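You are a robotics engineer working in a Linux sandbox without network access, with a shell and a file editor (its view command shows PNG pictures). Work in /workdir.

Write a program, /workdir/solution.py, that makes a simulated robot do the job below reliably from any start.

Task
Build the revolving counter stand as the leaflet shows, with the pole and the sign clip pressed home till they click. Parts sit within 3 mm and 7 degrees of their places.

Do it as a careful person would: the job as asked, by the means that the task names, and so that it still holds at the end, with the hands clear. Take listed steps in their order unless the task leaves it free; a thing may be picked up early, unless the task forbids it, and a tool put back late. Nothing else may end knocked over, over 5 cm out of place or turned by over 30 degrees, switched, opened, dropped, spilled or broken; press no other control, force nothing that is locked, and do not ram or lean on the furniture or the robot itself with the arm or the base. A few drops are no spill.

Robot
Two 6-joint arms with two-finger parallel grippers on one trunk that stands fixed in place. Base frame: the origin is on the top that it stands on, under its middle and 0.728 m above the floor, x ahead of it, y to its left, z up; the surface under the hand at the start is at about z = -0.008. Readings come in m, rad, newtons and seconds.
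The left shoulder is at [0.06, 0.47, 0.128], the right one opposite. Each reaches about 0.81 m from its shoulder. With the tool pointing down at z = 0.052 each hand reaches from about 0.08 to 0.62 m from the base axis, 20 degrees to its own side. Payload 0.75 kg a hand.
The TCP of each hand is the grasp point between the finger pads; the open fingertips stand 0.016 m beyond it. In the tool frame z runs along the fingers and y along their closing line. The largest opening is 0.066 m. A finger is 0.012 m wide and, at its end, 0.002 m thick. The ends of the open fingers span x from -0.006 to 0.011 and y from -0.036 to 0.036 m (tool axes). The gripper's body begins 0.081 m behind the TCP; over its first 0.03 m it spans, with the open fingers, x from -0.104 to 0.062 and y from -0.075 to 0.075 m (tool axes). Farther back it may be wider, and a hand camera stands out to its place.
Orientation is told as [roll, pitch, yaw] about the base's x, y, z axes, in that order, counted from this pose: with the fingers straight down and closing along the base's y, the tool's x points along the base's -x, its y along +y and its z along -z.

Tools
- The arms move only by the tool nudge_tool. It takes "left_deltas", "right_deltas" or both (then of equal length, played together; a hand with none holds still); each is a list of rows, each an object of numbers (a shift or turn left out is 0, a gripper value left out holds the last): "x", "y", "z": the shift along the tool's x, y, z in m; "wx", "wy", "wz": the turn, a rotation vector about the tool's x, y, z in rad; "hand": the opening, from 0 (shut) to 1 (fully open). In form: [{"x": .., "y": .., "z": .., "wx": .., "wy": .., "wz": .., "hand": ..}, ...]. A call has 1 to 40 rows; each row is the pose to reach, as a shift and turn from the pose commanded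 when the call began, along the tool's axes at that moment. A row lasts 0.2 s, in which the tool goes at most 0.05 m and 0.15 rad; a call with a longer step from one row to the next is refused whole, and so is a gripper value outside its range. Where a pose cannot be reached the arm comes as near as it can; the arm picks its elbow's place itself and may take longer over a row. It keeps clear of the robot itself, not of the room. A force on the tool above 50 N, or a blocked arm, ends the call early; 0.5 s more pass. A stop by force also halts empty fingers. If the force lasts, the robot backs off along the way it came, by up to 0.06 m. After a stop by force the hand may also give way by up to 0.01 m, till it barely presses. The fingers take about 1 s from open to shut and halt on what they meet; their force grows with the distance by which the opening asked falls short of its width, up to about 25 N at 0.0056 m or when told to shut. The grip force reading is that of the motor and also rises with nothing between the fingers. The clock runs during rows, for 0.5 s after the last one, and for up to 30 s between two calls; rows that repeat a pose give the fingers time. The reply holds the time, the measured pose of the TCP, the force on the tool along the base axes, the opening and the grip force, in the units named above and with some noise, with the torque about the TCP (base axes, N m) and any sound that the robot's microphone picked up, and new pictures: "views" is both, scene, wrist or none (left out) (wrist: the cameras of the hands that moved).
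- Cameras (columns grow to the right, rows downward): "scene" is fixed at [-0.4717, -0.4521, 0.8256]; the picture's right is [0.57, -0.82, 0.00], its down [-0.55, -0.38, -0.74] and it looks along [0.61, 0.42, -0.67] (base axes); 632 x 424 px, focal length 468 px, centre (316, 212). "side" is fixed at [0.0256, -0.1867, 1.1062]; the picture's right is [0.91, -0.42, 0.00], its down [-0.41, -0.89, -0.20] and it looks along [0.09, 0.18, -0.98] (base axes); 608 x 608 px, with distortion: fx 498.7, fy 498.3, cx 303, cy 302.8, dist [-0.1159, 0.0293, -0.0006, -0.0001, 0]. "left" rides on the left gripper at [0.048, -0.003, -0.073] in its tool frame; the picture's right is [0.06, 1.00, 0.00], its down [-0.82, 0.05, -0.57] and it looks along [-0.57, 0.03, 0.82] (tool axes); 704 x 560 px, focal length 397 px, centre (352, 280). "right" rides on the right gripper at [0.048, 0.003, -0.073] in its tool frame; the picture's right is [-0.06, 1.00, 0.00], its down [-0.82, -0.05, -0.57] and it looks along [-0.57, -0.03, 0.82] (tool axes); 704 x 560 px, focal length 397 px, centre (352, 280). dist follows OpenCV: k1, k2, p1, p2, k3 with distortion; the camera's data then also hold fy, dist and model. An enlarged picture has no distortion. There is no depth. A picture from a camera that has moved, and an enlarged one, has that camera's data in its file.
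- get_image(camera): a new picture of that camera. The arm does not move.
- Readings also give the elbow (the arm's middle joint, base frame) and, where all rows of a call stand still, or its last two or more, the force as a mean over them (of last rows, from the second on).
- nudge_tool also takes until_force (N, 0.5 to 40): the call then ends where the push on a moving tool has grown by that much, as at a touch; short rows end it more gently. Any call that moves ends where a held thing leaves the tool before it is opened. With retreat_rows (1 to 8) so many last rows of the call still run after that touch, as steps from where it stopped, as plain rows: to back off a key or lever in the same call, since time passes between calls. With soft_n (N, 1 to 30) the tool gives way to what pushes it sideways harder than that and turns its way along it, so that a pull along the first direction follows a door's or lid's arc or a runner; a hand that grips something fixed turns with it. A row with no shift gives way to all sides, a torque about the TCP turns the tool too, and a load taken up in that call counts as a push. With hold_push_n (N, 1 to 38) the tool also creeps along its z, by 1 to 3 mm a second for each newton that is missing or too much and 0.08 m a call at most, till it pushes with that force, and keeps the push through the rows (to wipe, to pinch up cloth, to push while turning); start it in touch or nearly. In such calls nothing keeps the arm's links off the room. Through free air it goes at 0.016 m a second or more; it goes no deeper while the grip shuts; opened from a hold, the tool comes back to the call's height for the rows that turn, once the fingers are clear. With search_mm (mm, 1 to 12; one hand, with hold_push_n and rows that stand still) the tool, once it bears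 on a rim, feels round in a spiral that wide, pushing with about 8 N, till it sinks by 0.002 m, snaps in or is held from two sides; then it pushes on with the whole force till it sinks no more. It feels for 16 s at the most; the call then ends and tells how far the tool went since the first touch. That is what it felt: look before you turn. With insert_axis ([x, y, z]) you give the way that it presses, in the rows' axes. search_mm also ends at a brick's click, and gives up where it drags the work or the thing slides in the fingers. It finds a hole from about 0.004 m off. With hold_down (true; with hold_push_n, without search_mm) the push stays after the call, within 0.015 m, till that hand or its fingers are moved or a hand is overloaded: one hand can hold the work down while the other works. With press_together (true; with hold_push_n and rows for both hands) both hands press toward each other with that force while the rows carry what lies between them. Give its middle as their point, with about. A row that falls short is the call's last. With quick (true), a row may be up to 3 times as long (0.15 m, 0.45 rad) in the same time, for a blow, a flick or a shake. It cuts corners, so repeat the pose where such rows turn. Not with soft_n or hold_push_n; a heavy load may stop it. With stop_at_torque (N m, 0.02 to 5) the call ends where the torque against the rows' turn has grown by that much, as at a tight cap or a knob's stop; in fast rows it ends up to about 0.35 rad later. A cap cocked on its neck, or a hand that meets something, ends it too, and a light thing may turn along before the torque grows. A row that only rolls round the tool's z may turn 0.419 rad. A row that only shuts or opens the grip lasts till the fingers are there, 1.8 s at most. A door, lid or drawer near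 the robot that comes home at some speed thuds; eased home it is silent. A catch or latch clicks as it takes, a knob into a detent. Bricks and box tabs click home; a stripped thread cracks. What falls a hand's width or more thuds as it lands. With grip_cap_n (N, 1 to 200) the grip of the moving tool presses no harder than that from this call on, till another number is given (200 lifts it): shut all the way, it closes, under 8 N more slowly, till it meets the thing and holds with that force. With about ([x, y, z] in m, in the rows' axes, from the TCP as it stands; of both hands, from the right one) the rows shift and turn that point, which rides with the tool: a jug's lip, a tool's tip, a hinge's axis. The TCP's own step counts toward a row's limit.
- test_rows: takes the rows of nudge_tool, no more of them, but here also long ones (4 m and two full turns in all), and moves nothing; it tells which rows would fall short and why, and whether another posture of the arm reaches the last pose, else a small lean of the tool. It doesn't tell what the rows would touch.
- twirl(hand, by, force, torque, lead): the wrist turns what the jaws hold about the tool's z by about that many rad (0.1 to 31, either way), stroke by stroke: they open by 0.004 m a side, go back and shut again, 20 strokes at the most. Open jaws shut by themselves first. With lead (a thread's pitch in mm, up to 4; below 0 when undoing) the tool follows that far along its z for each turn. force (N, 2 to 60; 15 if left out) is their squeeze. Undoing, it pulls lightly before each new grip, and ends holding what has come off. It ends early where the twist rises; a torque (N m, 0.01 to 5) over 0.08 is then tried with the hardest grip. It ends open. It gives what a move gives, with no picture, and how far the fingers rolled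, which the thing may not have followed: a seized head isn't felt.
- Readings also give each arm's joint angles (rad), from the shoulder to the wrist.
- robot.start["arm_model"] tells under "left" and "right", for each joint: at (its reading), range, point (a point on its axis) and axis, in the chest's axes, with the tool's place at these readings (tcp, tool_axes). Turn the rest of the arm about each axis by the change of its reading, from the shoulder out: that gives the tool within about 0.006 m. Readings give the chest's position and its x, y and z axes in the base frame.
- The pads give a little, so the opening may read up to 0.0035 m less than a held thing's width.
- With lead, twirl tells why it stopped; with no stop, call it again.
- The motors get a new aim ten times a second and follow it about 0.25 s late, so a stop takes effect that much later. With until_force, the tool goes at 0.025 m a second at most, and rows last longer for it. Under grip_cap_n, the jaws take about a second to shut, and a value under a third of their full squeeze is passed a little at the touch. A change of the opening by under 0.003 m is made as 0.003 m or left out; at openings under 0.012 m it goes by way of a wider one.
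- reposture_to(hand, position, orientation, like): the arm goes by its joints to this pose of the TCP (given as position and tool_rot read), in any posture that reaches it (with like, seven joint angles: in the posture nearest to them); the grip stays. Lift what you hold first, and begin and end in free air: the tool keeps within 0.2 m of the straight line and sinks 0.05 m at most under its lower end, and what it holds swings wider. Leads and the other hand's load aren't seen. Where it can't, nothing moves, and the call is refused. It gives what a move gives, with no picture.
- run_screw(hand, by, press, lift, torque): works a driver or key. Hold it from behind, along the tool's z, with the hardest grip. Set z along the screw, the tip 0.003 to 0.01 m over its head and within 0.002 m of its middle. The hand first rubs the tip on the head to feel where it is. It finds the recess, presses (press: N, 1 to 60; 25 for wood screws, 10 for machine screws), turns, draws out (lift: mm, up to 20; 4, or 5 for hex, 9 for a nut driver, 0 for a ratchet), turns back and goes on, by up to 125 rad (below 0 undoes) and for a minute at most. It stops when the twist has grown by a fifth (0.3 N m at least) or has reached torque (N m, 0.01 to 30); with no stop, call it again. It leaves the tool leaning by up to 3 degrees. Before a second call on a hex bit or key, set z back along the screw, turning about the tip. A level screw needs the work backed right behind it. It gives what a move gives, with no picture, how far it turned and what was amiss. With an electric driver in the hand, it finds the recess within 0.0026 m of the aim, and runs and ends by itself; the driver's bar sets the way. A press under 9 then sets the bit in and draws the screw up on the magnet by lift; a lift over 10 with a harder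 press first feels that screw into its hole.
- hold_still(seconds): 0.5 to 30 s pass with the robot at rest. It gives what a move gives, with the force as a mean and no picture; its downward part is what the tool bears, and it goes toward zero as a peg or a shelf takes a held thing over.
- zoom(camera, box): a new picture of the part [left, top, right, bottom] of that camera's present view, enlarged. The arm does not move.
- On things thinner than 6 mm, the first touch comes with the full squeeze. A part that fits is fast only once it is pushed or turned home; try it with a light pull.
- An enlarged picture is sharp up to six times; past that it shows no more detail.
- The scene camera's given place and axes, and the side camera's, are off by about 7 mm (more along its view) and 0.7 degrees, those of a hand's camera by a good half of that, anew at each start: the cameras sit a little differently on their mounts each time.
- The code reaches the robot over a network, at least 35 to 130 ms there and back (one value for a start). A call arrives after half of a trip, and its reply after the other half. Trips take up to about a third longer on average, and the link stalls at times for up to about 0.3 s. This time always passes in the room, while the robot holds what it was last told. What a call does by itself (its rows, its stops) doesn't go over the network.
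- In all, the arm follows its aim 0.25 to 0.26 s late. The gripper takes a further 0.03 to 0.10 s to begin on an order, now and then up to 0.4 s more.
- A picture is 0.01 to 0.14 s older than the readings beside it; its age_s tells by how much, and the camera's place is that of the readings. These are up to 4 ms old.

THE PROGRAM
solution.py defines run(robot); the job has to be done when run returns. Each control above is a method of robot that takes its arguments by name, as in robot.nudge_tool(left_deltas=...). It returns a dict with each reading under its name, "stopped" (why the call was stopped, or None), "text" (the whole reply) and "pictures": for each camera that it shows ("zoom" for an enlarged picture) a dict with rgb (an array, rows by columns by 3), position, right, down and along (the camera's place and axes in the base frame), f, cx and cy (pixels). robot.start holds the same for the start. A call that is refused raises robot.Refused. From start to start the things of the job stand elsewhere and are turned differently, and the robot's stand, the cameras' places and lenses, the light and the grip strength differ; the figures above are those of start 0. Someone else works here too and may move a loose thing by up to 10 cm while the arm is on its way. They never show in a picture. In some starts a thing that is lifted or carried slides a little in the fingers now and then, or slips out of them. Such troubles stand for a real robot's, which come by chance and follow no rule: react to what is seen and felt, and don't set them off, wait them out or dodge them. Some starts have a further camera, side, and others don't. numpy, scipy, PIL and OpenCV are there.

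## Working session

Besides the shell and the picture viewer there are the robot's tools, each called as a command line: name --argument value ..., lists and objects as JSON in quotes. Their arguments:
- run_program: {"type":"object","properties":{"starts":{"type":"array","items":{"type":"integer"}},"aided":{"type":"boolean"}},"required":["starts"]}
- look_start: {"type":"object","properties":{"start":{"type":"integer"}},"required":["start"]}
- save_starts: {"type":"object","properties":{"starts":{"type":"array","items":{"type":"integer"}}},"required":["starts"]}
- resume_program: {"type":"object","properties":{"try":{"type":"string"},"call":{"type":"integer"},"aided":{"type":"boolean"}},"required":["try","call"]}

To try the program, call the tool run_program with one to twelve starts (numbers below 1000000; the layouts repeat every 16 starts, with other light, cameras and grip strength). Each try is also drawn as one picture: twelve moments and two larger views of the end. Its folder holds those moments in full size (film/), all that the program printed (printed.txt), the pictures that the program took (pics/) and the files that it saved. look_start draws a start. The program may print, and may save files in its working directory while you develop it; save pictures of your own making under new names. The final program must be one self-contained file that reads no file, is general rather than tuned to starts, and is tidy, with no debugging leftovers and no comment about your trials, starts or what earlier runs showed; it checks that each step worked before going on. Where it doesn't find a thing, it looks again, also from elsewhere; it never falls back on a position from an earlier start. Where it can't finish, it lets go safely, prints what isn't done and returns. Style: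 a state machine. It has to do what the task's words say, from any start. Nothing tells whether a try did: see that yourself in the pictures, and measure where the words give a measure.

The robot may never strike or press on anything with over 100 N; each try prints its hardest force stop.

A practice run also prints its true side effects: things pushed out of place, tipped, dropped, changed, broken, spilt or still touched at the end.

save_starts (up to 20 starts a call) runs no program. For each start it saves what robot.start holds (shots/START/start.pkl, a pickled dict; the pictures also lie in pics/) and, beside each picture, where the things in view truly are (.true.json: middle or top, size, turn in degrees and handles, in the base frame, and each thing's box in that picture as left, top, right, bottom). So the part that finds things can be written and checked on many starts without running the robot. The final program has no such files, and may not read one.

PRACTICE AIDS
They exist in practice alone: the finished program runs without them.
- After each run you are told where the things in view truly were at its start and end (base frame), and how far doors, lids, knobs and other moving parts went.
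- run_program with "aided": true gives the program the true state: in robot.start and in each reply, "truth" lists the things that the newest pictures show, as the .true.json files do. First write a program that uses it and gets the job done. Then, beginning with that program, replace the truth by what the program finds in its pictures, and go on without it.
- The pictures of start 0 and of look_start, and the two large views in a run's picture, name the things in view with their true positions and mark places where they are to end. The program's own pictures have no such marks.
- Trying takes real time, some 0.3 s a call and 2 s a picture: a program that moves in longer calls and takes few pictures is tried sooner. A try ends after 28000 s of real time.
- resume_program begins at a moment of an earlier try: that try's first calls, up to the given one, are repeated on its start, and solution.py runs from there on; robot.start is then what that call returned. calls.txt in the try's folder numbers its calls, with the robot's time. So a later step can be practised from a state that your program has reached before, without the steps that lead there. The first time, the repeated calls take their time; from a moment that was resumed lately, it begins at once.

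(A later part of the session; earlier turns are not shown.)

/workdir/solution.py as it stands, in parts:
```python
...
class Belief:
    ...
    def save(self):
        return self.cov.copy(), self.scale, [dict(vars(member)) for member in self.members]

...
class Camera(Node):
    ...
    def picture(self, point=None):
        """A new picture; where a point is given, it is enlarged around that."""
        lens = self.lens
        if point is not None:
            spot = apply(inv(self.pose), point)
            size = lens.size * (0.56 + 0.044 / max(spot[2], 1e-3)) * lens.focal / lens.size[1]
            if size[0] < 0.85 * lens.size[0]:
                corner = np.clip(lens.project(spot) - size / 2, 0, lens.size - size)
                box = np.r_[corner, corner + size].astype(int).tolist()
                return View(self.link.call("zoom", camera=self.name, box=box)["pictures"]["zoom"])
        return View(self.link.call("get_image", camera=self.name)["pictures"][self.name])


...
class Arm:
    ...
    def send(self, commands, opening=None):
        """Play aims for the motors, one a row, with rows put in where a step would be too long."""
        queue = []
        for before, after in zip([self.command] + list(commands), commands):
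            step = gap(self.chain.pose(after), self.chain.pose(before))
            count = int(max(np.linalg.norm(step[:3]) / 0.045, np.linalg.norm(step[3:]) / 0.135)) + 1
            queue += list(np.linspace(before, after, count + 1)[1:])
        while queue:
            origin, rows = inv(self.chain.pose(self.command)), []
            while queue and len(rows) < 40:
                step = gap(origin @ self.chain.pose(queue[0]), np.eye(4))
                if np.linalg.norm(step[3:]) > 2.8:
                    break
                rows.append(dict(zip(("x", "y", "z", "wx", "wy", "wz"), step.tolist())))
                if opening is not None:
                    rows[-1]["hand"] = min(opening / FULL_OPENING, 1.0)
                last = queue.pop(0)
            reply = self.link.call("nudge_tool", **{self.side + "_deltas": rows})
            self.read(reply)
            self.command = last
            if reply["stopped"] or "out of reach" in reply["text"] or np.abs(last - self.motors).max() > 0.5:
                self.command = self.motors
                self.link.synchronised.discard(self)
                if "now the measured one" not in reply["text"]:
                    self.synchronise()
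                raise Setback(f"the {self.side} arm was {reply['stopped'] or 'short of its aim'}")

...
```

run_program --starts '[211,212,213,214,215,216,217,218,219,220,221,222]'

```text
start 211: the program ran to its end; ended at 516 s after 378 calls; force stops 0; side effects: none; picture: runs/055_start211/film.png
truly, at the start (base frame, m): cast stand foot middle [0.132, 0.137, 0.015], turned -94.0 degrees; bearing ring middle [0.036, 0.291, -0.004], turned -119.0 degrees; hook hub middle [0.161, 0.297, 0.003], turned -42.0 degrees; display hook middle [0.076, -0.095, 0.016], turned -1.0 degrees; display hook middle [0.076, -0.143, 0.016], turned -1.0 degrees; display hook middle [0.075, -0.191, 0.016], turned -1.0 degrees; display hook middle [0.075, -0.239, 0.016], turned -1.0 degrees; sign card middle [0.232, -0.209, 0.028], turned -91.0 degrees; stand pole middle [0.248, 0.301, 0.121], turned -91.0 degrees; sign clip middle [0.169, -0.058, 0.009], turned -108.0 degrees; leaflet middle [0.426, -0.243, 0.123], turned -108.0 degrees; carton of carded spares middle [0.53, 0.589, 0.056], turned -95.0 degrees
truly, at the end (base frame, m): cast stand foot middle [0.132, 0.137, 0.015], turned -94.0 degrees; bearing ring middle [0.132, 0.137, 0.185], turned 106.0 degrees; hook hub middle [0.132, 0.137, 0.204], turned 76.0 degrees; display hook middle [0.071, 0.152, 0.216], turned 166.0 degrees; display hook middle [0.148, 0.198, 0.216], turned 76.0 degrees; display hook middle [0.194, 0.122, 0.216], turned -14.0 degrees; display hook middle [0.117, 0.076, 0.217], turned -105.0 degrees; sign card middle [0.134, 0.137, 0.299], turned -104.0 degrees; stand pole middle [0.132, 0.137, 0.134], turned -119.0 degrees; sign clip middle [0.132, 0.137, 0.262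], turned -104.0 degrees; leaflet middle [0.426, -0.243, 0.123], turned -108.0 degrees
The stand is built.

start 212: the program ran to its end; ended at 483 s after 363 calls; force stops 0; side effects: none; picture: runs/055_start212/film.png
truly, at the start (base frame, m): cast stand foot middle [0.178, 0.032, 0.022], turned -105.0 degrees; bearing ring middle [0.042, 0.231, 0.002], turned -91.0 degrees; hook hub middle [0.141, 0.338, 0.01], turned -32.0 degrees; display hook middle [0.083, -0.161, 0.023], turned 2.0 degrees; display hook middle [0.085, -0.211, 0.023], turned 2.0 degrees; display hook middle [0.087, -0.261, 0.023], turned 2.0 degrees; display hook middle [0.089, -0.311, 0.023], turned 2.0 degrees; sign card middle [0.242, -0.269, 0.036], turned -88.0 degrees; stand pole middle [0.232, 0.241, 0.131], turned -88.0 degrees; sign clip middle [0.167, -0.138, 0.015], turned -101.0 degrees; leaflet middle [0.458, -0.222, 0.122], turned -75.0 degrees
truly, at the end (base frame, m): cast stand foot middle [0.178, 0.032, 0.022], turned -105.0 degrees; bearing ring middle [0.178, 0.032, 0.198], turned 163.0 degrees; hook hub middle [0.178, 0.032, 0.217], turned 73.0 degrees; display hook middle [0.115, 0.051, 0.23], turned 163.0 degrees; display hook middle [0.197, 0.095, 0.23], turned 73.0 degrees; display hook middle [0.241, 0.013, 0.23], turned -17.0 degrees; display hook middle [0.159, -0.031, 0.231], turned -106.0 degrees; sign card middle [0.178, 0.032, 0.316], turned -106.0 degrees; stand pole middle [0.178, 0.032, 0.145], turned -104.0 degrees; sign clip middle [0.178, 0.032, 0.277], turned -106.0 degrees; leaflet middle [0.458, -0.222, 0.122], turned -75.0 degrees
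The stand is built.

start 213: the program ran to its end; ended at 457 s after 372 calls; force stops 0; side effects: none; picture: runs/055_start213/film.png
truly, at the start (base frame, m): cast stand foot middle [0.193, 0.031, 0.02], turned -128.0 degrees; bearing ring middle [0.123, 0.24, 0.002], turned -73.0 degrees; hook hub middle [0.1, 0.316, 0.009], turned -51.0 degrees; display hook middle [0.077, -0.158, 0.02], turned -5.0 degrees; display hook middle [0.073, -0.202, 0.02], turned -5.0 degrees; display hook middle [0.069, -0.247, 0.02], turned -5.0 degrees; display hook middle [0.065, -0.292, 0.02], turned -5.0 degrees; sign card middle [0.226, -0.279, 0.032], turned -95.0 degrees; stand pole middle [0.283, 0.228, 0.118], turned -95.0 degrees; sign clip middle [0.184, -0.127, 0.014], turned -79.0 degrees; leaflet middle [0.43, -0.136, 0.135], turned -98.0 degrees
truly, at the end (base frame, m): cast stand foot middle [0.193, 0.031, 0.02], turned -128.0 degrees; bearing ring middle [0.193, 0.031, 0.178], turned -138.0 degrees; hook hub middle [0.193, 0.031, 0.196], turned 72.0 degrees; display hook middle [0.137, 0.05, 0.208], turned 161.0 degrees; display hook middle [0.213, 0.086, 0.209], turned 70.0 degrees; display hook middle [0.249, 0.012, 0.208], turned -18.0 degrees; display hook middle [0.175, -0.026, 0.208], turned -108.0 degrees; sign card middle [0.194, 0.031, 0.285], turned -108.0 degrees; stand pole middle [0.193, 0.031, 0.13], turned -122.0 degrees; sign clip middle [0.193, 0.031, 0.25], turned -108.0 degrees; leaflet middle [0.43, -0.136, 0.135], turned -98.0 degrees
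The stand is built.

start 214: the program ran to its end; ended at 472 s after 378 calls; force stops 0; side effects: none; picture: runs/055_start214/film.png
truly, at the start (base frame, m): cast stand foot middle [0.162, 0.101, 0.025], turned -84.0 degrees; bearing ring middle [0.013, 0.176, 0.005], turned -63.0 degrees; hook hub middle [0.199, 0.38, 0.013], turned -41.0 degrees; display hook middle [0.088, -0.142, 0.026], turned 4.0 degrees; display hook middle [0.092, -0.192, 0.026], turned 4.0 degrees; display hook middle [0.096, -0.243, 0.026], turned 4.0 degrees; display hook middle [0.099, -0.293, 0.026], turned 4.0 degrees; sign card middle [0.25, -0.246, 0.039], turned -86.0 degrees; stand pole middle [0.224, 0.264, 0.136], turned -86.0 degrees; sign clip middle [0.187, -0.076, 0.018], turned -83.0 degrees; leaflet middle [0.44, -0.165, 0.132], turned -92.0 degrees
truly, at the end (base frame, m): cast stand foot middle [0.162, 0.101, 0.025], turned -84.0 degrees; bearing ring middle [0.162, 0.101, 0.203], turned -135.0 degrees; hook hub middle [0.161, 0.101, 0.223], turned -106.0 degrees; display hook middle [0.097, 0.12, 0.236], turned 164.0 degrees; display hook middle [0.18, 0.165, 0.236], turned 74.0 degrees; display hook middle [0.225, 0.083, 0.236], turned -16.0 degrees; display hook middle [0.143, 0.038, 0.236], turned -106.0 degrees; sign card middle [0.161, 0.102, 0.323], turned -105.0 degrees; stand pole middle [0.162, 0.101, 0.149], turned -105.0 degrees; sign clip middle [0.162, 0.101, 0.284], turned -105.0 degrees; leaflet middle [0.44, -0.165, 0.132], turned -92.0 degrees
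The stand is built.

start 215: the program ran to its end; ended at 494 s after 368 calls; force stops 0; side effects: none; picture: runs/055_start215/film.png
truly, at the start (base frame, m): cast stand foot middle [0.185, 0.078, 0.016], turned -101.0 degrees; bearing ring middle [-0.024, 0.156, -0.003], turned -61.0 degrees; hook hub middle [0.116, 0.281, 0.004], turned -68.0 degrees; display hook middle [0.061, -0.156, 0.016], turned -4.0 degrees; display hook middle [0.058, -0.202, 0.016], turned -4.0 degrees; display hook middle [0.055, -0.247, 0.016], turned -4.0 degrees; display hook middle [0.052, -0.293, 0.016], turned -4.0 degrees; sign card middle [0.212, -0.275, 0.028], turned -94.0 degrees; stand pole middle [0.257, 0.233, 0.116], turned -94.0 degrees; sign clip middle [0.334, -0.038, 0.009], turned -104.0 degrees; leaflet middle [0.409, -0.305, 0.118], turned -76.0 degrees
truly, at the end (base frame, m): cast stand foot middle [0.185, 0.078, 0.016], turned -101.0 degrees; bearing ring middle [0.185, 0.078, 0.176], turned -166.0 degrees; hook hub middle [0.185, 0.078, 0.194], turned -106.0 degrees; display hook middle [0.127, 0.095, 0.206], turned 164.0 degrees; display hook middle [0.202, 0.136, 0.206], turned 74.0 degrees; display hook middle [0.243, 0.062, 0.206], turned -16.0 degrees; display hook middle [0.168, 0.021, 0.206], turned -106.0 degrees; sign card middle [0.184, 0.079, 0.285], turned -105.0 degrees; stand pole middle [0.185, 0.078, 0.128], turned -120.0 degrees; sign clip middle [0.185, 0.078, 0.249], turned -105.0 degrees; leaflet middle [0.409, -0.305, 0.118], turned -76.0 degrees
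Setback: the left arm was stopped in row 7 (left hand): the held thing left the tool; the commanded pose is now the measured one
The stand is built.

start 216: the program ran to its end; ended at 473 s after 361 calls; force stops 0; side effects: none; picture: runs/055_start216/film.png
truly, at the start (base frame, m): cast stand foot middle [0.181, 0.032, 0.025], turned -77.0 degrees; bearing ring middle [0.091, 0.199, 0.005], turned -94.0 degrees; hook hub middle [-0.007, 0.277, 0.012], turned -28.0 degrees; display hook middle [0.116, -0.152, 0.025], turned 6.0 degrees; display hook middle [0.121, -0.202, 0.025], turned 6.0 degrees; display hook middle [0.126, -0.252, 0.025], turned 6.0 degrees; display hook middle [0.131, -0.302, 0.025], turned 6.0 degrees; sign card middle [0.281, -0.251, 0.038], turned -84.0 degrees; stand pole middle [0.24, 0.258, 0.135], turned -84.0 degrees; sign clip middle [0.224, -0.152, 0.018], turned -97.0 degrees; leaflet middle [0.471, -0.282, 0.136], turned -79.0 degrees
truly, at the end (base frame, m): cast stand foot middle [0.181, 0.032, 0.025], turned -77.0 degrees; bearing ring middle [0.181, 0.032, 0.202], turned -168.0 degrees; hook hub middle [0.181, 0.032, 0.222], turned 164.0 degrees; display hook middle [0.117, 0.05, 0.235], turned 164.0 degrees; display hook middle [0.199, 0.096, 0.235], turned 74.0 degrees; display hook middle [0.244, 0.014, 0.235], turned -16.0 degrees; display hook middle [0.162, -0.032, 0.235], turned -106.0 degrees; sign card middle [0.18, 0.032, 0.322], turned -107.0 degrees; stand pole middle [0.181, 0.032, 0.149], turned -101.0 degrees; sign clip middle [0.181, 0.032, 0.283], turned -107.0 degrees; leaflet middle [0.471, -0.282, 0.136], turned -79.0 degrees
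The stand is built.

start 217: the program ran to its end; ended at 543 s after 405 calls; force stops 0; side effects: none; picture: runs/055_start217/film.png
truly, at the start (base frame, m): cast stand foot middle [0.199, 0.068, 0.026], turned -80.0 degrees; bearing ring middle [0.052, 0.27, 0.005], turned -63.0 degrees; hook hub middle [0.213, 0.401, 0.013], turned -69.0 degrees; display hook middle [0.11, -0.123, 0.026], turned 3.0 degrees; display hook middle [0.113, -0.174, 0.026], turned 3.0 degrees; display hook middle [0.116, -0.225, 0.026], turned 3.0 degrees; display hook middle [0.119, -0.277, 0.026], turned 3.0 degrees; sign card middle [0.27, -0.231, 0.04], turned -87.0 degrees; stand pole middle [0.252, 0.279, 0.138], turned -87.0 degrees; sign clip middle [0.263, -0.095, 0.019], turned -83.0 degrees; leaflet middle [0.479, -0.074, 0.134], turned -74.0 degrees
truly, at the end (base frame, m): cast stand foot middle [0.199, 0.068, 0.026], turned -80.0 degrees; bearing ring middle [0.199, 0.069, 0.206], turned -143.0 degrees; hook hub middle [0.199, 0.069, 0.227], turned -108.0 degrees; display hook middle [0.135, 0.09, 0.24], turned 162.0 degrees; display hook middle [0.221, 0.133, 0.24], turned 72.0 degrees; display hook middle [0.264, 0.048, 0.24], turned -18.0 degrees; display hook middle [0.178, 0.005, 0.241], turned -108.0 degrees; sign card middle [0.199, 0.069, 0.328], turned -108.0 degrees; stand pole middle [0.199, 0.068, 0.152], turned -119.0 degrees; sign clip middle [0.199, 0.068, 0.288], turned -108.0 degrees
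Setback: the hub is not where it was
The stand is built.

start 218: the program ran to its end; ended at 466 s after 363 calls; force stops 0; side effects: none; picture: runs/055_start218/film.png
truly, at the start (base frame, m): cast stand foot middle [0.165, -0.008, 0.02], turned -98.0 degrees; bearing ring middle [0.181, 0.207, 0.002], turned -72.0 degrees; hook hub middle [0.193, 0.329, 0.008], turned -93.0 degrees; display hook middle [0.08, -0.175, 0.02], turned -2.0 degrees; display hook middle [0.078, -0.22, 0.02], turned -2.0 degrees; display hook middle [0.076, -0.265, 0.02], turned -2.0 degrees; display hook middle [0.075, -0.311, 0.02], turned -2.0 degrees; sign card middle [0.234, -0.289, 0.032], turned -92.0 degrees; stand pole middle [0.265, 0.22, 0.119], turned -92.0 degrees; sign clip middle [0.222, -0.157, 0.014], turned -95.0 degrees; leaflet middle [0.465, -0.31, 0.137], turned -107.0 degrees
truly, at the end (base frame, m): cast stand foot middle [0.165, -0.008, 0.02], turned -98.0 degrees; bearing ring middle [0.165, -0.007, 0.179], turned 133.0 degrees; hook hub middle [0.165, -0.007, 0.197], turned -19.0 degrees; display hook middle [0.109, 0.012, 0.209], turned 161.0 degrees; display hook middle [0.184, 0.049, 0.209], turned 71.0 degrees; display hook middle [0.221, -0.027, 0.209], turned -19.0 degrees; display hook middle [0.146, -0.064, 0.209], turned -109.0 degrees; sign card middle [0.166, -0.008, 0.287], turned -108.0 degrees; stand pole middle [0.165, -0.008, 0.131], turned -120.0 degrees; sign clip middle [0.165, -0.008, 0.251], turned -108.0 degrees; leaflet middle [0.465, -0.31, 0.137], turned -107.0 degrees
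The stand is built.

start 219: the program ran to its end; ended at 511 s after 381 calls; force stops 1, the hardest at 50 N; side effects: none; picture: runs/055_start219/film.png
truly, at the start (base frame, m): cast stand foot middle [0.184, 0.045, 0.027], turned -99.0 degrees; bearing ring middle [-0.017, 0.09, 0.006], turned -111.0 degrees; hook hub middle [0.139, 0.273, 0.014], turned -46.0 degrees; display hook middle [0.086, -0.151, 0.027], turned 4.0 degrees; display hook middle [0.09, -0.202, 0.027], turned 4.0 degrees; display hook middle [0.093, -0.253, 0.027], turned 4.0 degrees; display hook middle [0.096, -0.304, 0.027], turned 4.0 degrees; sign card middle [0.247, -0.258, 0.041], turned -86.0 degrees; stand pole middle [0.226, 0.252, 0.139], turned -86.0 degrees; sign clip middle [0.193, -0.114, 0.02], turned -107.0 degrees; leaflet middle [0.479, -0.118, 0.125], turned -72.0 degrees
truly, at the end (base frame, m): cast stand foot middle [0.184, 0.045, 0.027], turned -99.0 degrees; bearing ring middle [0.184, 0.045, 0.207], turned 102.0 degrees; hook hub middle [0.184, 0.045, 0.228], turned 163.0 degrees; display hook middle [0.119, 0.064, 0.241], turned 163.0 degrees; display hook middle [0.204, 0.109, 0.241], turned 73.0 degrees; display hook middle [0.249, 0.025, 0.241], turned -17.0 degrees; display hook middle [0.166, -0.02, 0.242], turned -105.0 degrees; sign card middle [0.184, 0.046, 0.33], turned -107.0 degrees; stand pole middle [0.184, 0.045, 0.153], turned -101.0 degrees; sign clip middle [0.184, 0.045, 0.289], turned -107.0 degrees; leaflet middle [0.479, -0.118, 0.125], turned -72.0 degrees
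While pressing, the right arm was stopped in row 5 (right hand): the force on the tool passed its limit at 50 N (the readings are from after the stop); the commanded pose is now the measured one
The stand is built.

start 220: the program ran to its end; ended at 523 s after 371 calls; force stops 0; side effects: none; picture: runs/055_start220/film.png
truly, at the start (base frame, m): cast stand foot middle [0.19, 0.072, 0.023], turned -85.0 degrees; bearing ring middle [-0.014, 0.174, 0.004], turned -95.0 degrees; hook hub middle [0.152, 0.247, 0.011], turned -105.0 degrees; display hook middle [0.06, -0.14, 0.023], turned -6.0 degrees; display hook middle [0.056, -0.187, 0.023], turned -6.0 degrees; display hook middle [0.051, -0.234, 0.023], turned -6.0 degrees; display hook middle [0.046, -0.28, 0.023], turned -6.0 degrees; sign card middle [0.209, -0.266, 0.035], turned -96.0 degrees; stand pole middle [0.268, 0.241, 0.126], turned -96.0 degrees; sign clip middle [0.186, -0.143, 0.016], turned -86.0 degrees; leaflet middle [0.462, -0.238, 0.121], turned -105.0 degrees; carton of carded spares middle [0.575, 0.502, 0.103], turned 169.0 degrees
truly, at the end (base frame, m): cast stand foot middle [0.19, 0.072, 0.023], turned -85.0 degrees; bearing ring middle [0.19, 0.073, 0.188], turned -137.0 degrees; hook hub middle [0.19, 0.072, 0.207], turned 160.0 degrees; display hook middle [0.132, 0.093, 0.219], turned 160.0 degrees; display hook middle [0.211, 0.131, 0.219], turned 70.0 degrees; display hook middle [0.249, 0.052, 0.219], turned -20.0 degrees; display hook middle [0.169, 0.014, 0.219], turned -110.0 degrees; sign card middle [0.191, 0.072, 0.3], turned -110.0 degrees; stand pole middle [0.19, 0.072, 0.138], turned -124.0 degrees; sign clip middle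 [0.19, 0.072, 0.263], turned -110.0 degrees; leaflet middle [0.462, -0.238, 0.121], turned -105.0 degrees
The stand is built.

start 221: the program ran to its end; ended at 527 s after 379 calls; force stops 1, the hardest at 50 N; side effects: none; picture: runs/055_start221/film.png
truly, at the start (base frame, m): cast stand foot middle [0.191, 0.046, 0.022], turned -85.0 degrees; bearing ring middle [0.215, 0.267, 0.004], turned -109.0 degrees; hook hub middle [0.039, 0.311, 0.01], turned -95.0 degrees; display hook middle [0.077, -0.172, 0.022], turned -6.0 degrees; display hook middle [0.072, -0.216, 0.022], turned -6.0 degrees; display hook middle [0.068, -0.26, 0.022], turned -6.0 degrees; display hook middle [0.063, -0.305, 0.022], turned -6.0 degrees; sign card middle [0.228, -0.294, 0.034], turned -96.0 degrees; stand pole middle [0.287, 0.212, 0.119], turned -96.0 degrees; sign clip middle [0.221, -0.104, 0.016], turned -81.0 degrees; leaflet middle [0.443, -0.221, 0.131], turned -98.0 degrees
truly, at the end (base frame, m): cast stand foot middle [0.191, 0.046, 0.022], turned -85.0 degrees; bearing ring middle [0.191, 0.046, 0.178], turned 72.0 degrees; hook hub middle [0.191, 0.047, 0.195], turned 75.0 degrees; display hook middle [0.134, 0.062, 0.207], turned 165.0 degrees; display hook middle [0.206, 0.103, 0.207], turned 75.0 degrees; display hook middle [0.247, 0.031, 0.207], turned -15.0 degrees; display hook middle [0.175, -0.009, 0.207], turned -105.0 degrees; sign card middle [0.191, 0.046, 0.283], turned 75.0 degrees; stand pole middle [0.191, 0.046, 0.131], turned -119.0 degrees; sign clip middle [0.191, 0.046, 0.249], turned -106.0 degrees; leaflet middle [0.443, -0.221, 0.131], turned -98.0 degrees
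While pressing, the left arm was stopped in row 6 (left hand): the force on the tool passed its limit at 50 N (the readings are from after the stop); the commanded pose is now the measured one
The stand is built.

start 222: the program ran to its end; ended at 508 s after 382 calls; force stops 0; side effects: none; picture: runs/055_start222/film.png
truly, at the start (base frame, m): cast stand foot middle [0.158, 0.094, 0.016], turned -96.0 degrees; bearing ring middle [0.161, 0.233, -0.003], turned -77.0 degrees; hook hub middle [0.019, 0.337, 0.004], turned -83.0 degrees; display hook middle [0.06, -0.149, 0.016], turned -3.0 degrees; display hook middle [0.057, -0.196, 0.016], turned -3.0 degrees; display hook middle [0.055, -0.243, 0.016], turned -3.0 degrees; display hook middle [0.052, -0.291, 0.016], turned -3.0 degrees; sign card middle [0.21, -0.268, 0.028], turned -93.0 degrees; stand pole middle [0.249, 0.241, 0.119], turned -93.0 degrees; sign clip middle [0.187, -0.126, 0.009], turned -61.0 degrees; leaflet middle [0.434, -0.28, 0.131], turned -77.0 degrees; carton of carded spares middle [0.545, 0.515, 0.06], turned -97.0 degrees
truly, at the end (base frame, m): cast stand foot middle [0.158, 0.094, 0.016], turned -96.0 degrees; bearing ring middle [0.158, 0.094, 0.183], turned 134.0 degrees; hook hub middle [0.158, 0.094, 0.201], turned -15.0 degrees; display hook middle [0.098, 0.111, 0.214], turned 165.0 degrees; display hook middle [0.174, 0.155, 0.214], turned 75.0 degrees; display hook middle [0.219, 0.078, 0.214], turned -15.0 degrees; display hook middle [0.142, 0.034, 0.214], turned -105.0 degrees; sign card middle [0.158, 0.094, 0.295], turned 76.0 degrees; stand pole middle [0.158, 0.094, 0.132], turned -120.0 degrees; sign clip middle [0.158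, 0.094, 0.258], turned -104.0 degrees; leaflet middle [0.434, -0.28, 0.131], turned -77.0 degrees
The stand is built.
```

View /workdir/runs/055_start215/film.png

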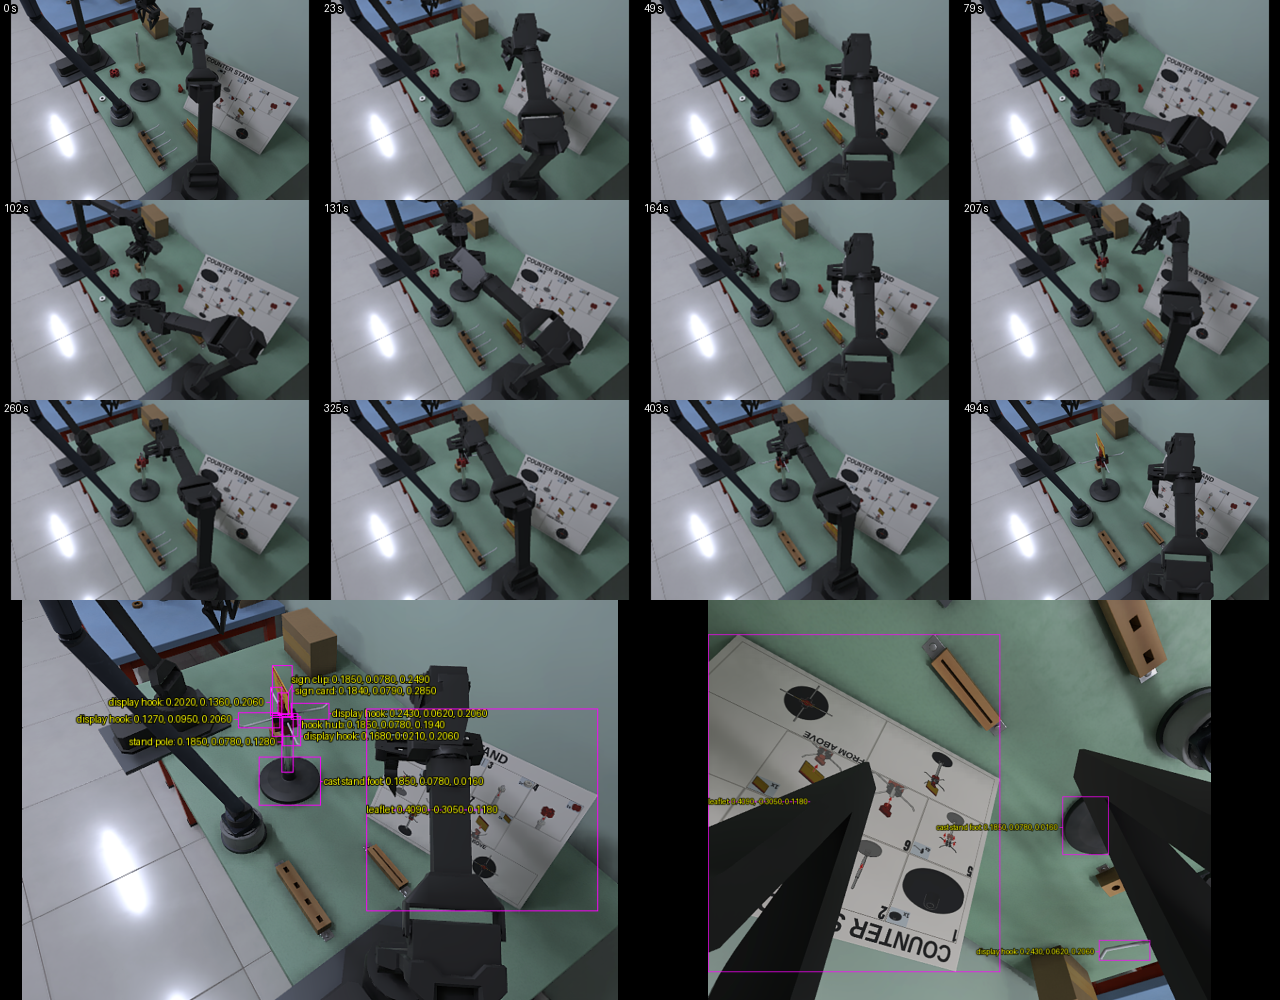

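```bash
cd /workdir/dev && python3 - <<'E'
import glob
from PIL import Image
out=Image.new('RGB',(4*420,3*330))
for k,s in enumerate(range(211,223)):
    f=sorted(glob.glob(f'/workdir/runs/055_start{s}/film/*.png'))[-1]
    im=Image.open(f).convert('RGB')
    out.paste(im.crop((120,40,120+330,40+260)).resize((420,330),Image.LANCZOS),((k%4)*420,(k//4)*330))
out.save('ends055.png')
E
cd /workdir/runs/055_start215; ls pics | grep -v json | tr '\n' ' ' | cut -c1-2500; echo; sed -n 20,150p calls.txt | tr '\n' ';' | sed 's/nudge_tool/n/g; s/get_image/img/g'; cmp solution.py /workdir/solution.py && echo same
```

```text
000_left.png 000_right.png 000_scene.png 000_side.png 009_right.png 012_right.png 015_right.png 018_right.png 021_right.png 025_left.png 027_left.png 030_left.png 033_left.png 035_left.png 038_left.png 040_left.png 045_left.png 047_left.png 050_zoom.png 051_zoom.png 053_zoom.png 054_zoom.png 071_left.png 080_zoom.png 081_zoom.png 085_left.png 087_left.png 092_left.png 094_left.png 097_zoom.png 098_zoom.png 100_zoom.png 101_zoom.png 117_left.png 121_zoom.png 122_zoom.png 126_left.png 128_left.png 138_left.png 140_left.png 144_left.png 147_left.png 150_zoom.png 151_zoom.png 153_zoom.png 154_zoom.png 167_left.png 172_zoom.png 173_zoom.png 176_right.png 179_right.png 183_right.png 185_right.png 188_zoom.png 189_zoom.png 191_zoom.png 192_zoom.png 204_right.png 208_zoom.png 209_zoom.png 212_right.png 217_right.png 219_right.png 221_right.png 225_right.png 228_right.png 230_zoom.png 231_zoom.png 233_zoom.png 234_zoom.png 245_right.png 249_zoom.png 250_zoom.png 253_right.png 258_right.png 260_right.png 262_right.png 266_right.png 269_right.png 271_zoom.png 272_zoom.png 274_zoom.png 275_zoom.png 286_right.png 291_zoom.png 292_zoom.png 295_right.png 299_right.png 304_right.png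 306_right.png 308_right.png 312_right.png 314_right.png 317_zoom.png 318_zoom.png 320_zoom.png 321_zoom.png 334_right.png 338_zoom.png 339_zoom.png 344_left.png 346_left.png 350_left.png 352_left.png 355_zoom.png 356_zoom.png 358_zoom.png 359_zoom.png 370_left.png 375_zoom.png 376_zoom.png 380_right.png 382_right.png 386_right.png 388_right.png 390_zoom.png 391_zoom.png 393_zoom.png 394_zoom.png 404_right.png 408_zoom.png 409_zoom.png 

20 44.9 s img;21 49.2 s n;22 49.3 s img;23 55.3 s n;24 55.4 s img;25 59.5 s n;26 59.6 s img;27 63.4 s n;28 63.5 s img;29 65.6 s n;30 65.8 s img;31 67.7 s n;32 69.1 s n;33 71.1 s n;34 71.2 s img;35 73.8 s n;36 74.0 s img;37 78.7 s n;38 78.8 s zoom;39 79.0 s zoom;40 82.1 s n;41 82.2 s zoom;42 82.3 s zoom;43 85.1 s n;44 85.9 s n;45 87.0 s n;46 87.8 s n;47 88.7 s n;48 89.5 s n;49 90.3 s n;50 91.2 s n;51 92.0 s n;52 92.8 s n;53 94.7 s n;54 96.5 s n;55 98.3 s n;56 98.4 s img;57 100.6 s n;58 102.5 s n;59 104.3 s n;60 105.1 s n;61 106.5 s n;62 108.4 s n;63 108.5 s zoom;64 108.6 s zoom;65 113.7 s n;66 116.7 s n;67 116.8 s img;68 118.4 s n;69 118.5 s img;70 119.8 s n;71 121.1 s n;72 123.1 s n;73 123.2 s img;74 127.5 s n;75 127.6 s img;76 130.9 s n;77 131.0 s zoom;78 131.1 s zoom;79 133.3 s n;80 133.4 s zoom;81 133.5 s zoom;82 135.5 s n;83 136.3 s n;84 137.2 s n;85 138.2 s n;86 139.0 s n;87 140.3 s n;88 141.5 s n;89 142.8 s n;90 143.6 s n;91 144.4 s n;92 145.2 s n;93 146.2 s n;94 147.0 s n;95 147.1 s img;96 148.2 s n;97 149.3 s n;98 150.9 s n;99 151.0 s zoom;100 151.1 s zoom;101 155.0 s n;102 159.3 s n;103 159.4 s img;104 160.9 s n;105 161.0 s img;106 162.4 s n;107 163.7 s n;108 166.2 s n;109 167.0 s n;110 167.9 s reposture_to;111 173.8 s n;112 175.4 s n;113 175.5 s img;114 177.1 s n;115 177.2 s img;116 178.6 s n;117 179.6 s n;118 181.7 s n;119 181.8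 s img;120 186.3 s n;121 186.4 s img;122 187.4 s reposture_to;123 191.1 s n;124 191.2 s zoom;125 191.3 s zoom;126 194.1 s n;127 194.2 s zoom;128 194.3 s zoom;129 196.7 s n;130 197.5 s n;131 198.3 s n;132 199.2 s n;133 200.4 s n;134 201.7 s n;135 202.9 s n;136 203.7 s n;137 204.5 s n;138 205.4 s n;139 206.2 s n;140 206.3 s img;141 207.3 s n;142 208.3 s n;143 210.2 s n;144 210.2 s zoom;145 210.4 s zoom;146 214.2 s n;147 217.6 s n;148 217.7 s img;149 219.1 s n;150 219.2 s img;same
```

View /workdir/dev/ends055.png

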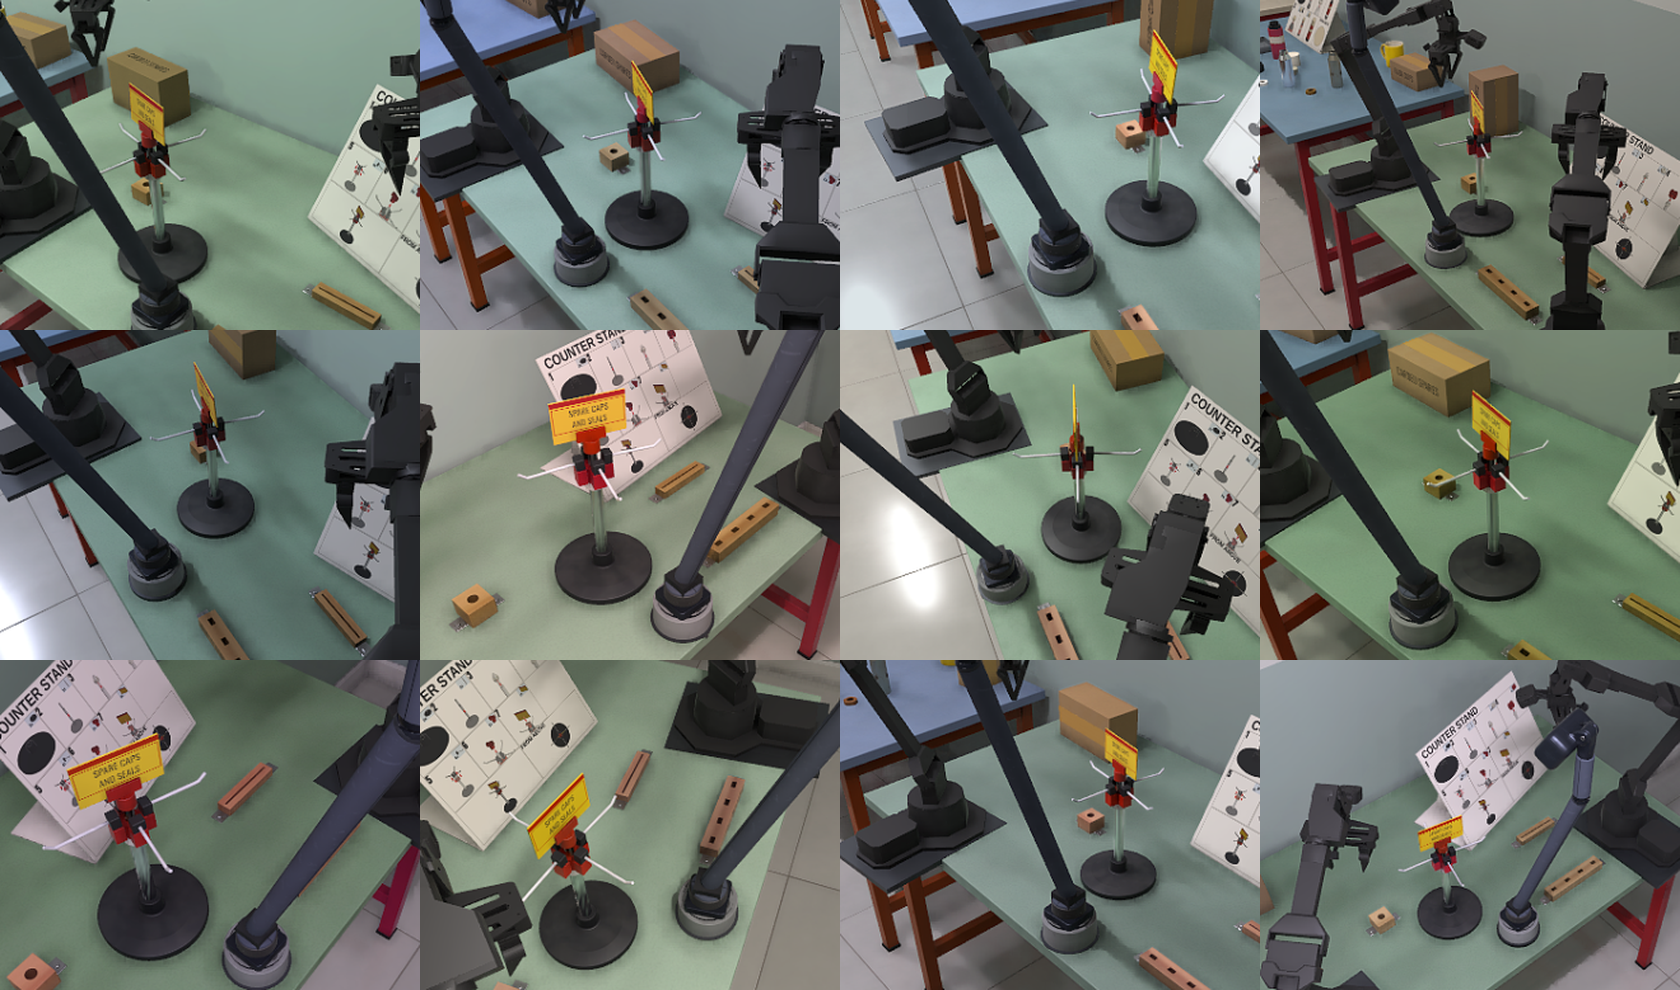

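```bash
cd /workdir/dev && python3 - <<'E'
import glob
from PIL import Image, ImageDraw
R='/workdir/runs/'
rows=[[R+f'055_start215/pics/{n}_left.png' for n in (126,128,138,144)]]
for run,idx in (('054_start205',(0,4,5,6)),('054_start210',(0,3,4,5)),('055_start217',(0,4,5,6))):
    fs=sorted(glob.glob(R+run+'/film/*.png')); rows.append([fs[i] for i in idx])
out=Image.new('RGB',(4*480,4*320))
for r,row in enumerate(rows):
    for c,f in enumerate(row):
        im=Image.open(f).convert('RGB').resize((480,320),Image.LANCZOS)
        ImageDraw.Draw(im).text((4,4),f.replace(R,''),fill=(255,255,0))
        out.paste(im,(c*480,r*320))
out.save('events.png')
E
```

```text
(no output)
```

View /workdir/dev/events.png

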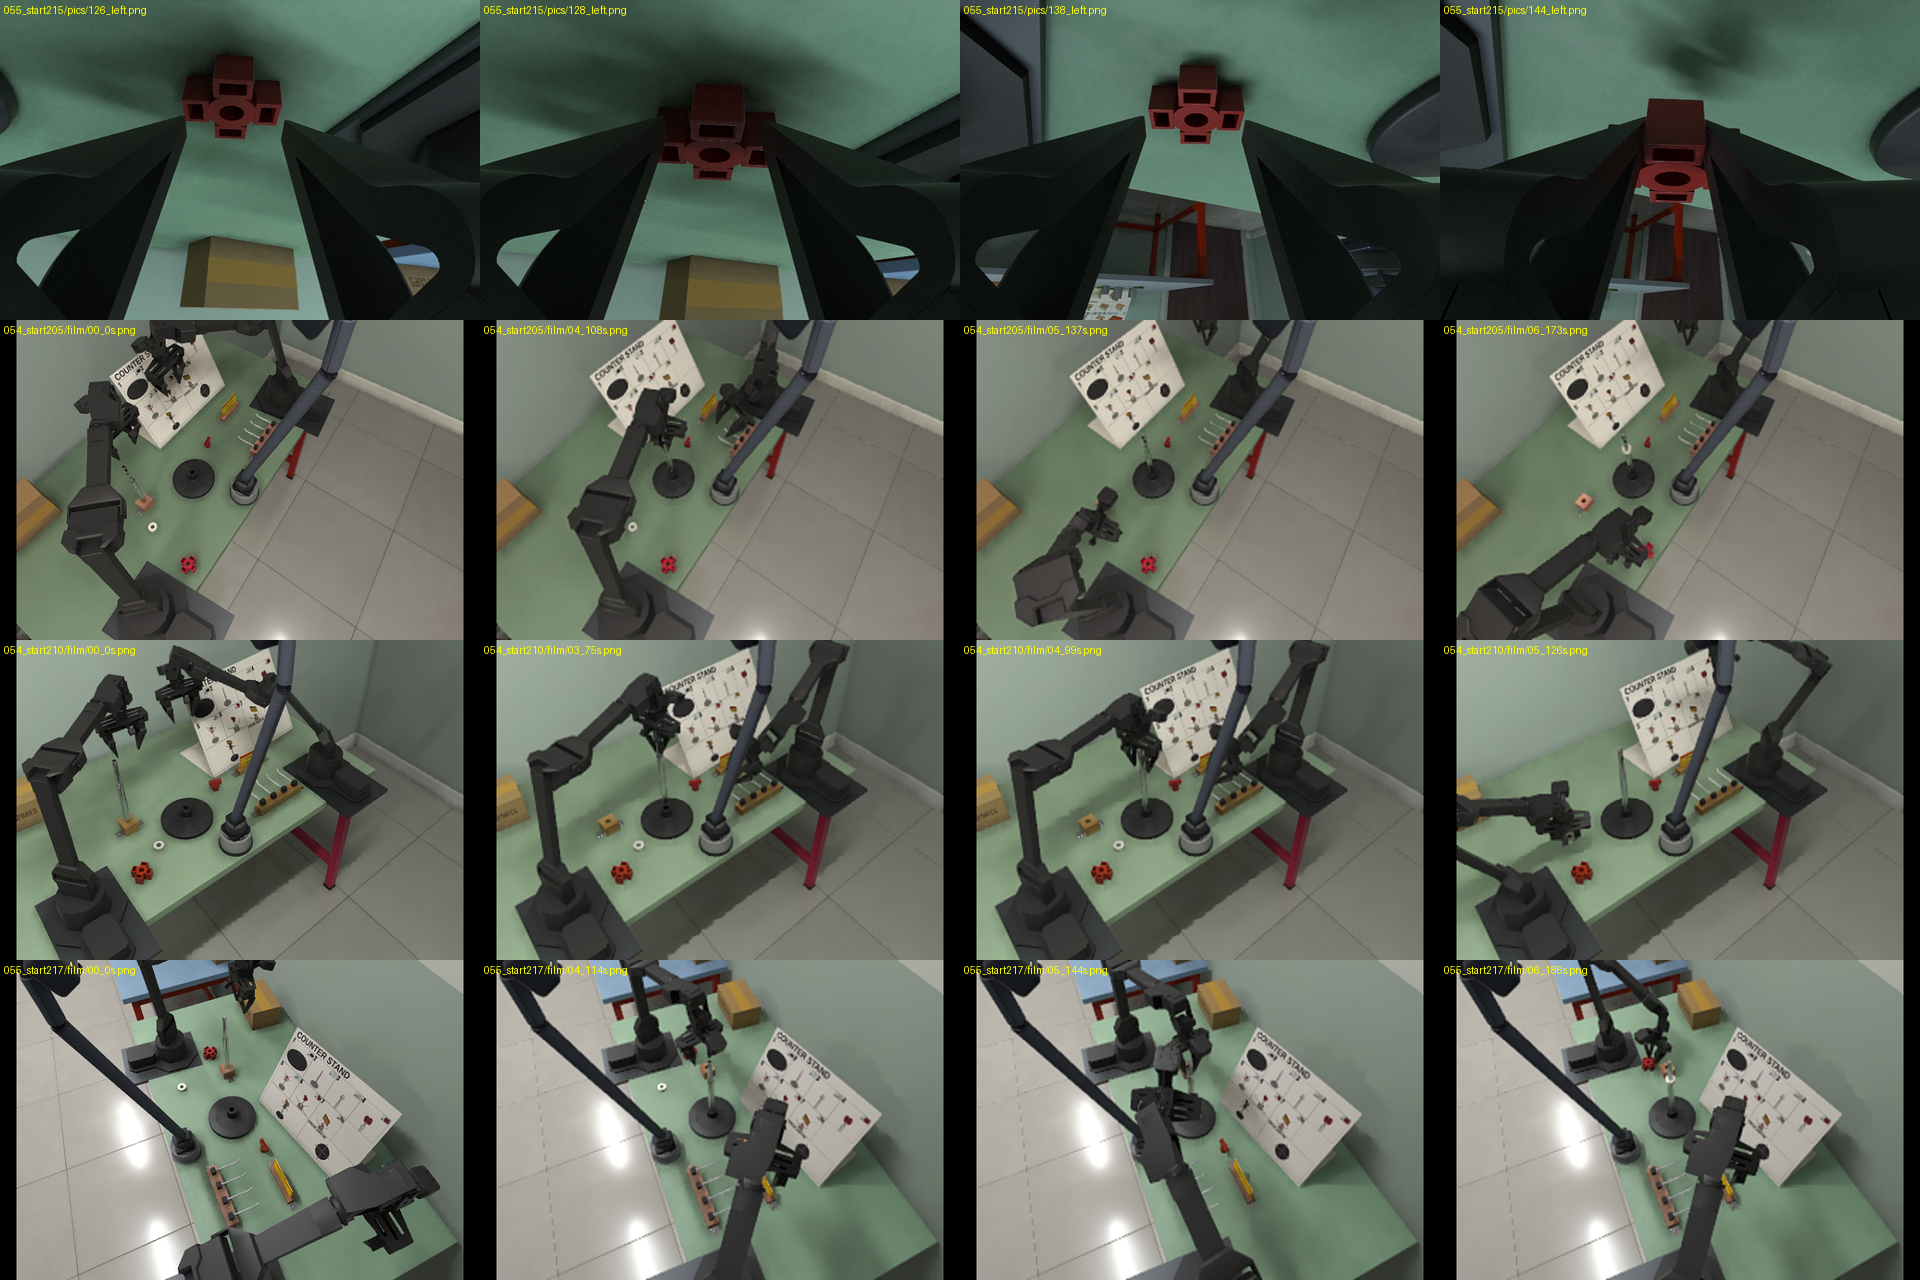

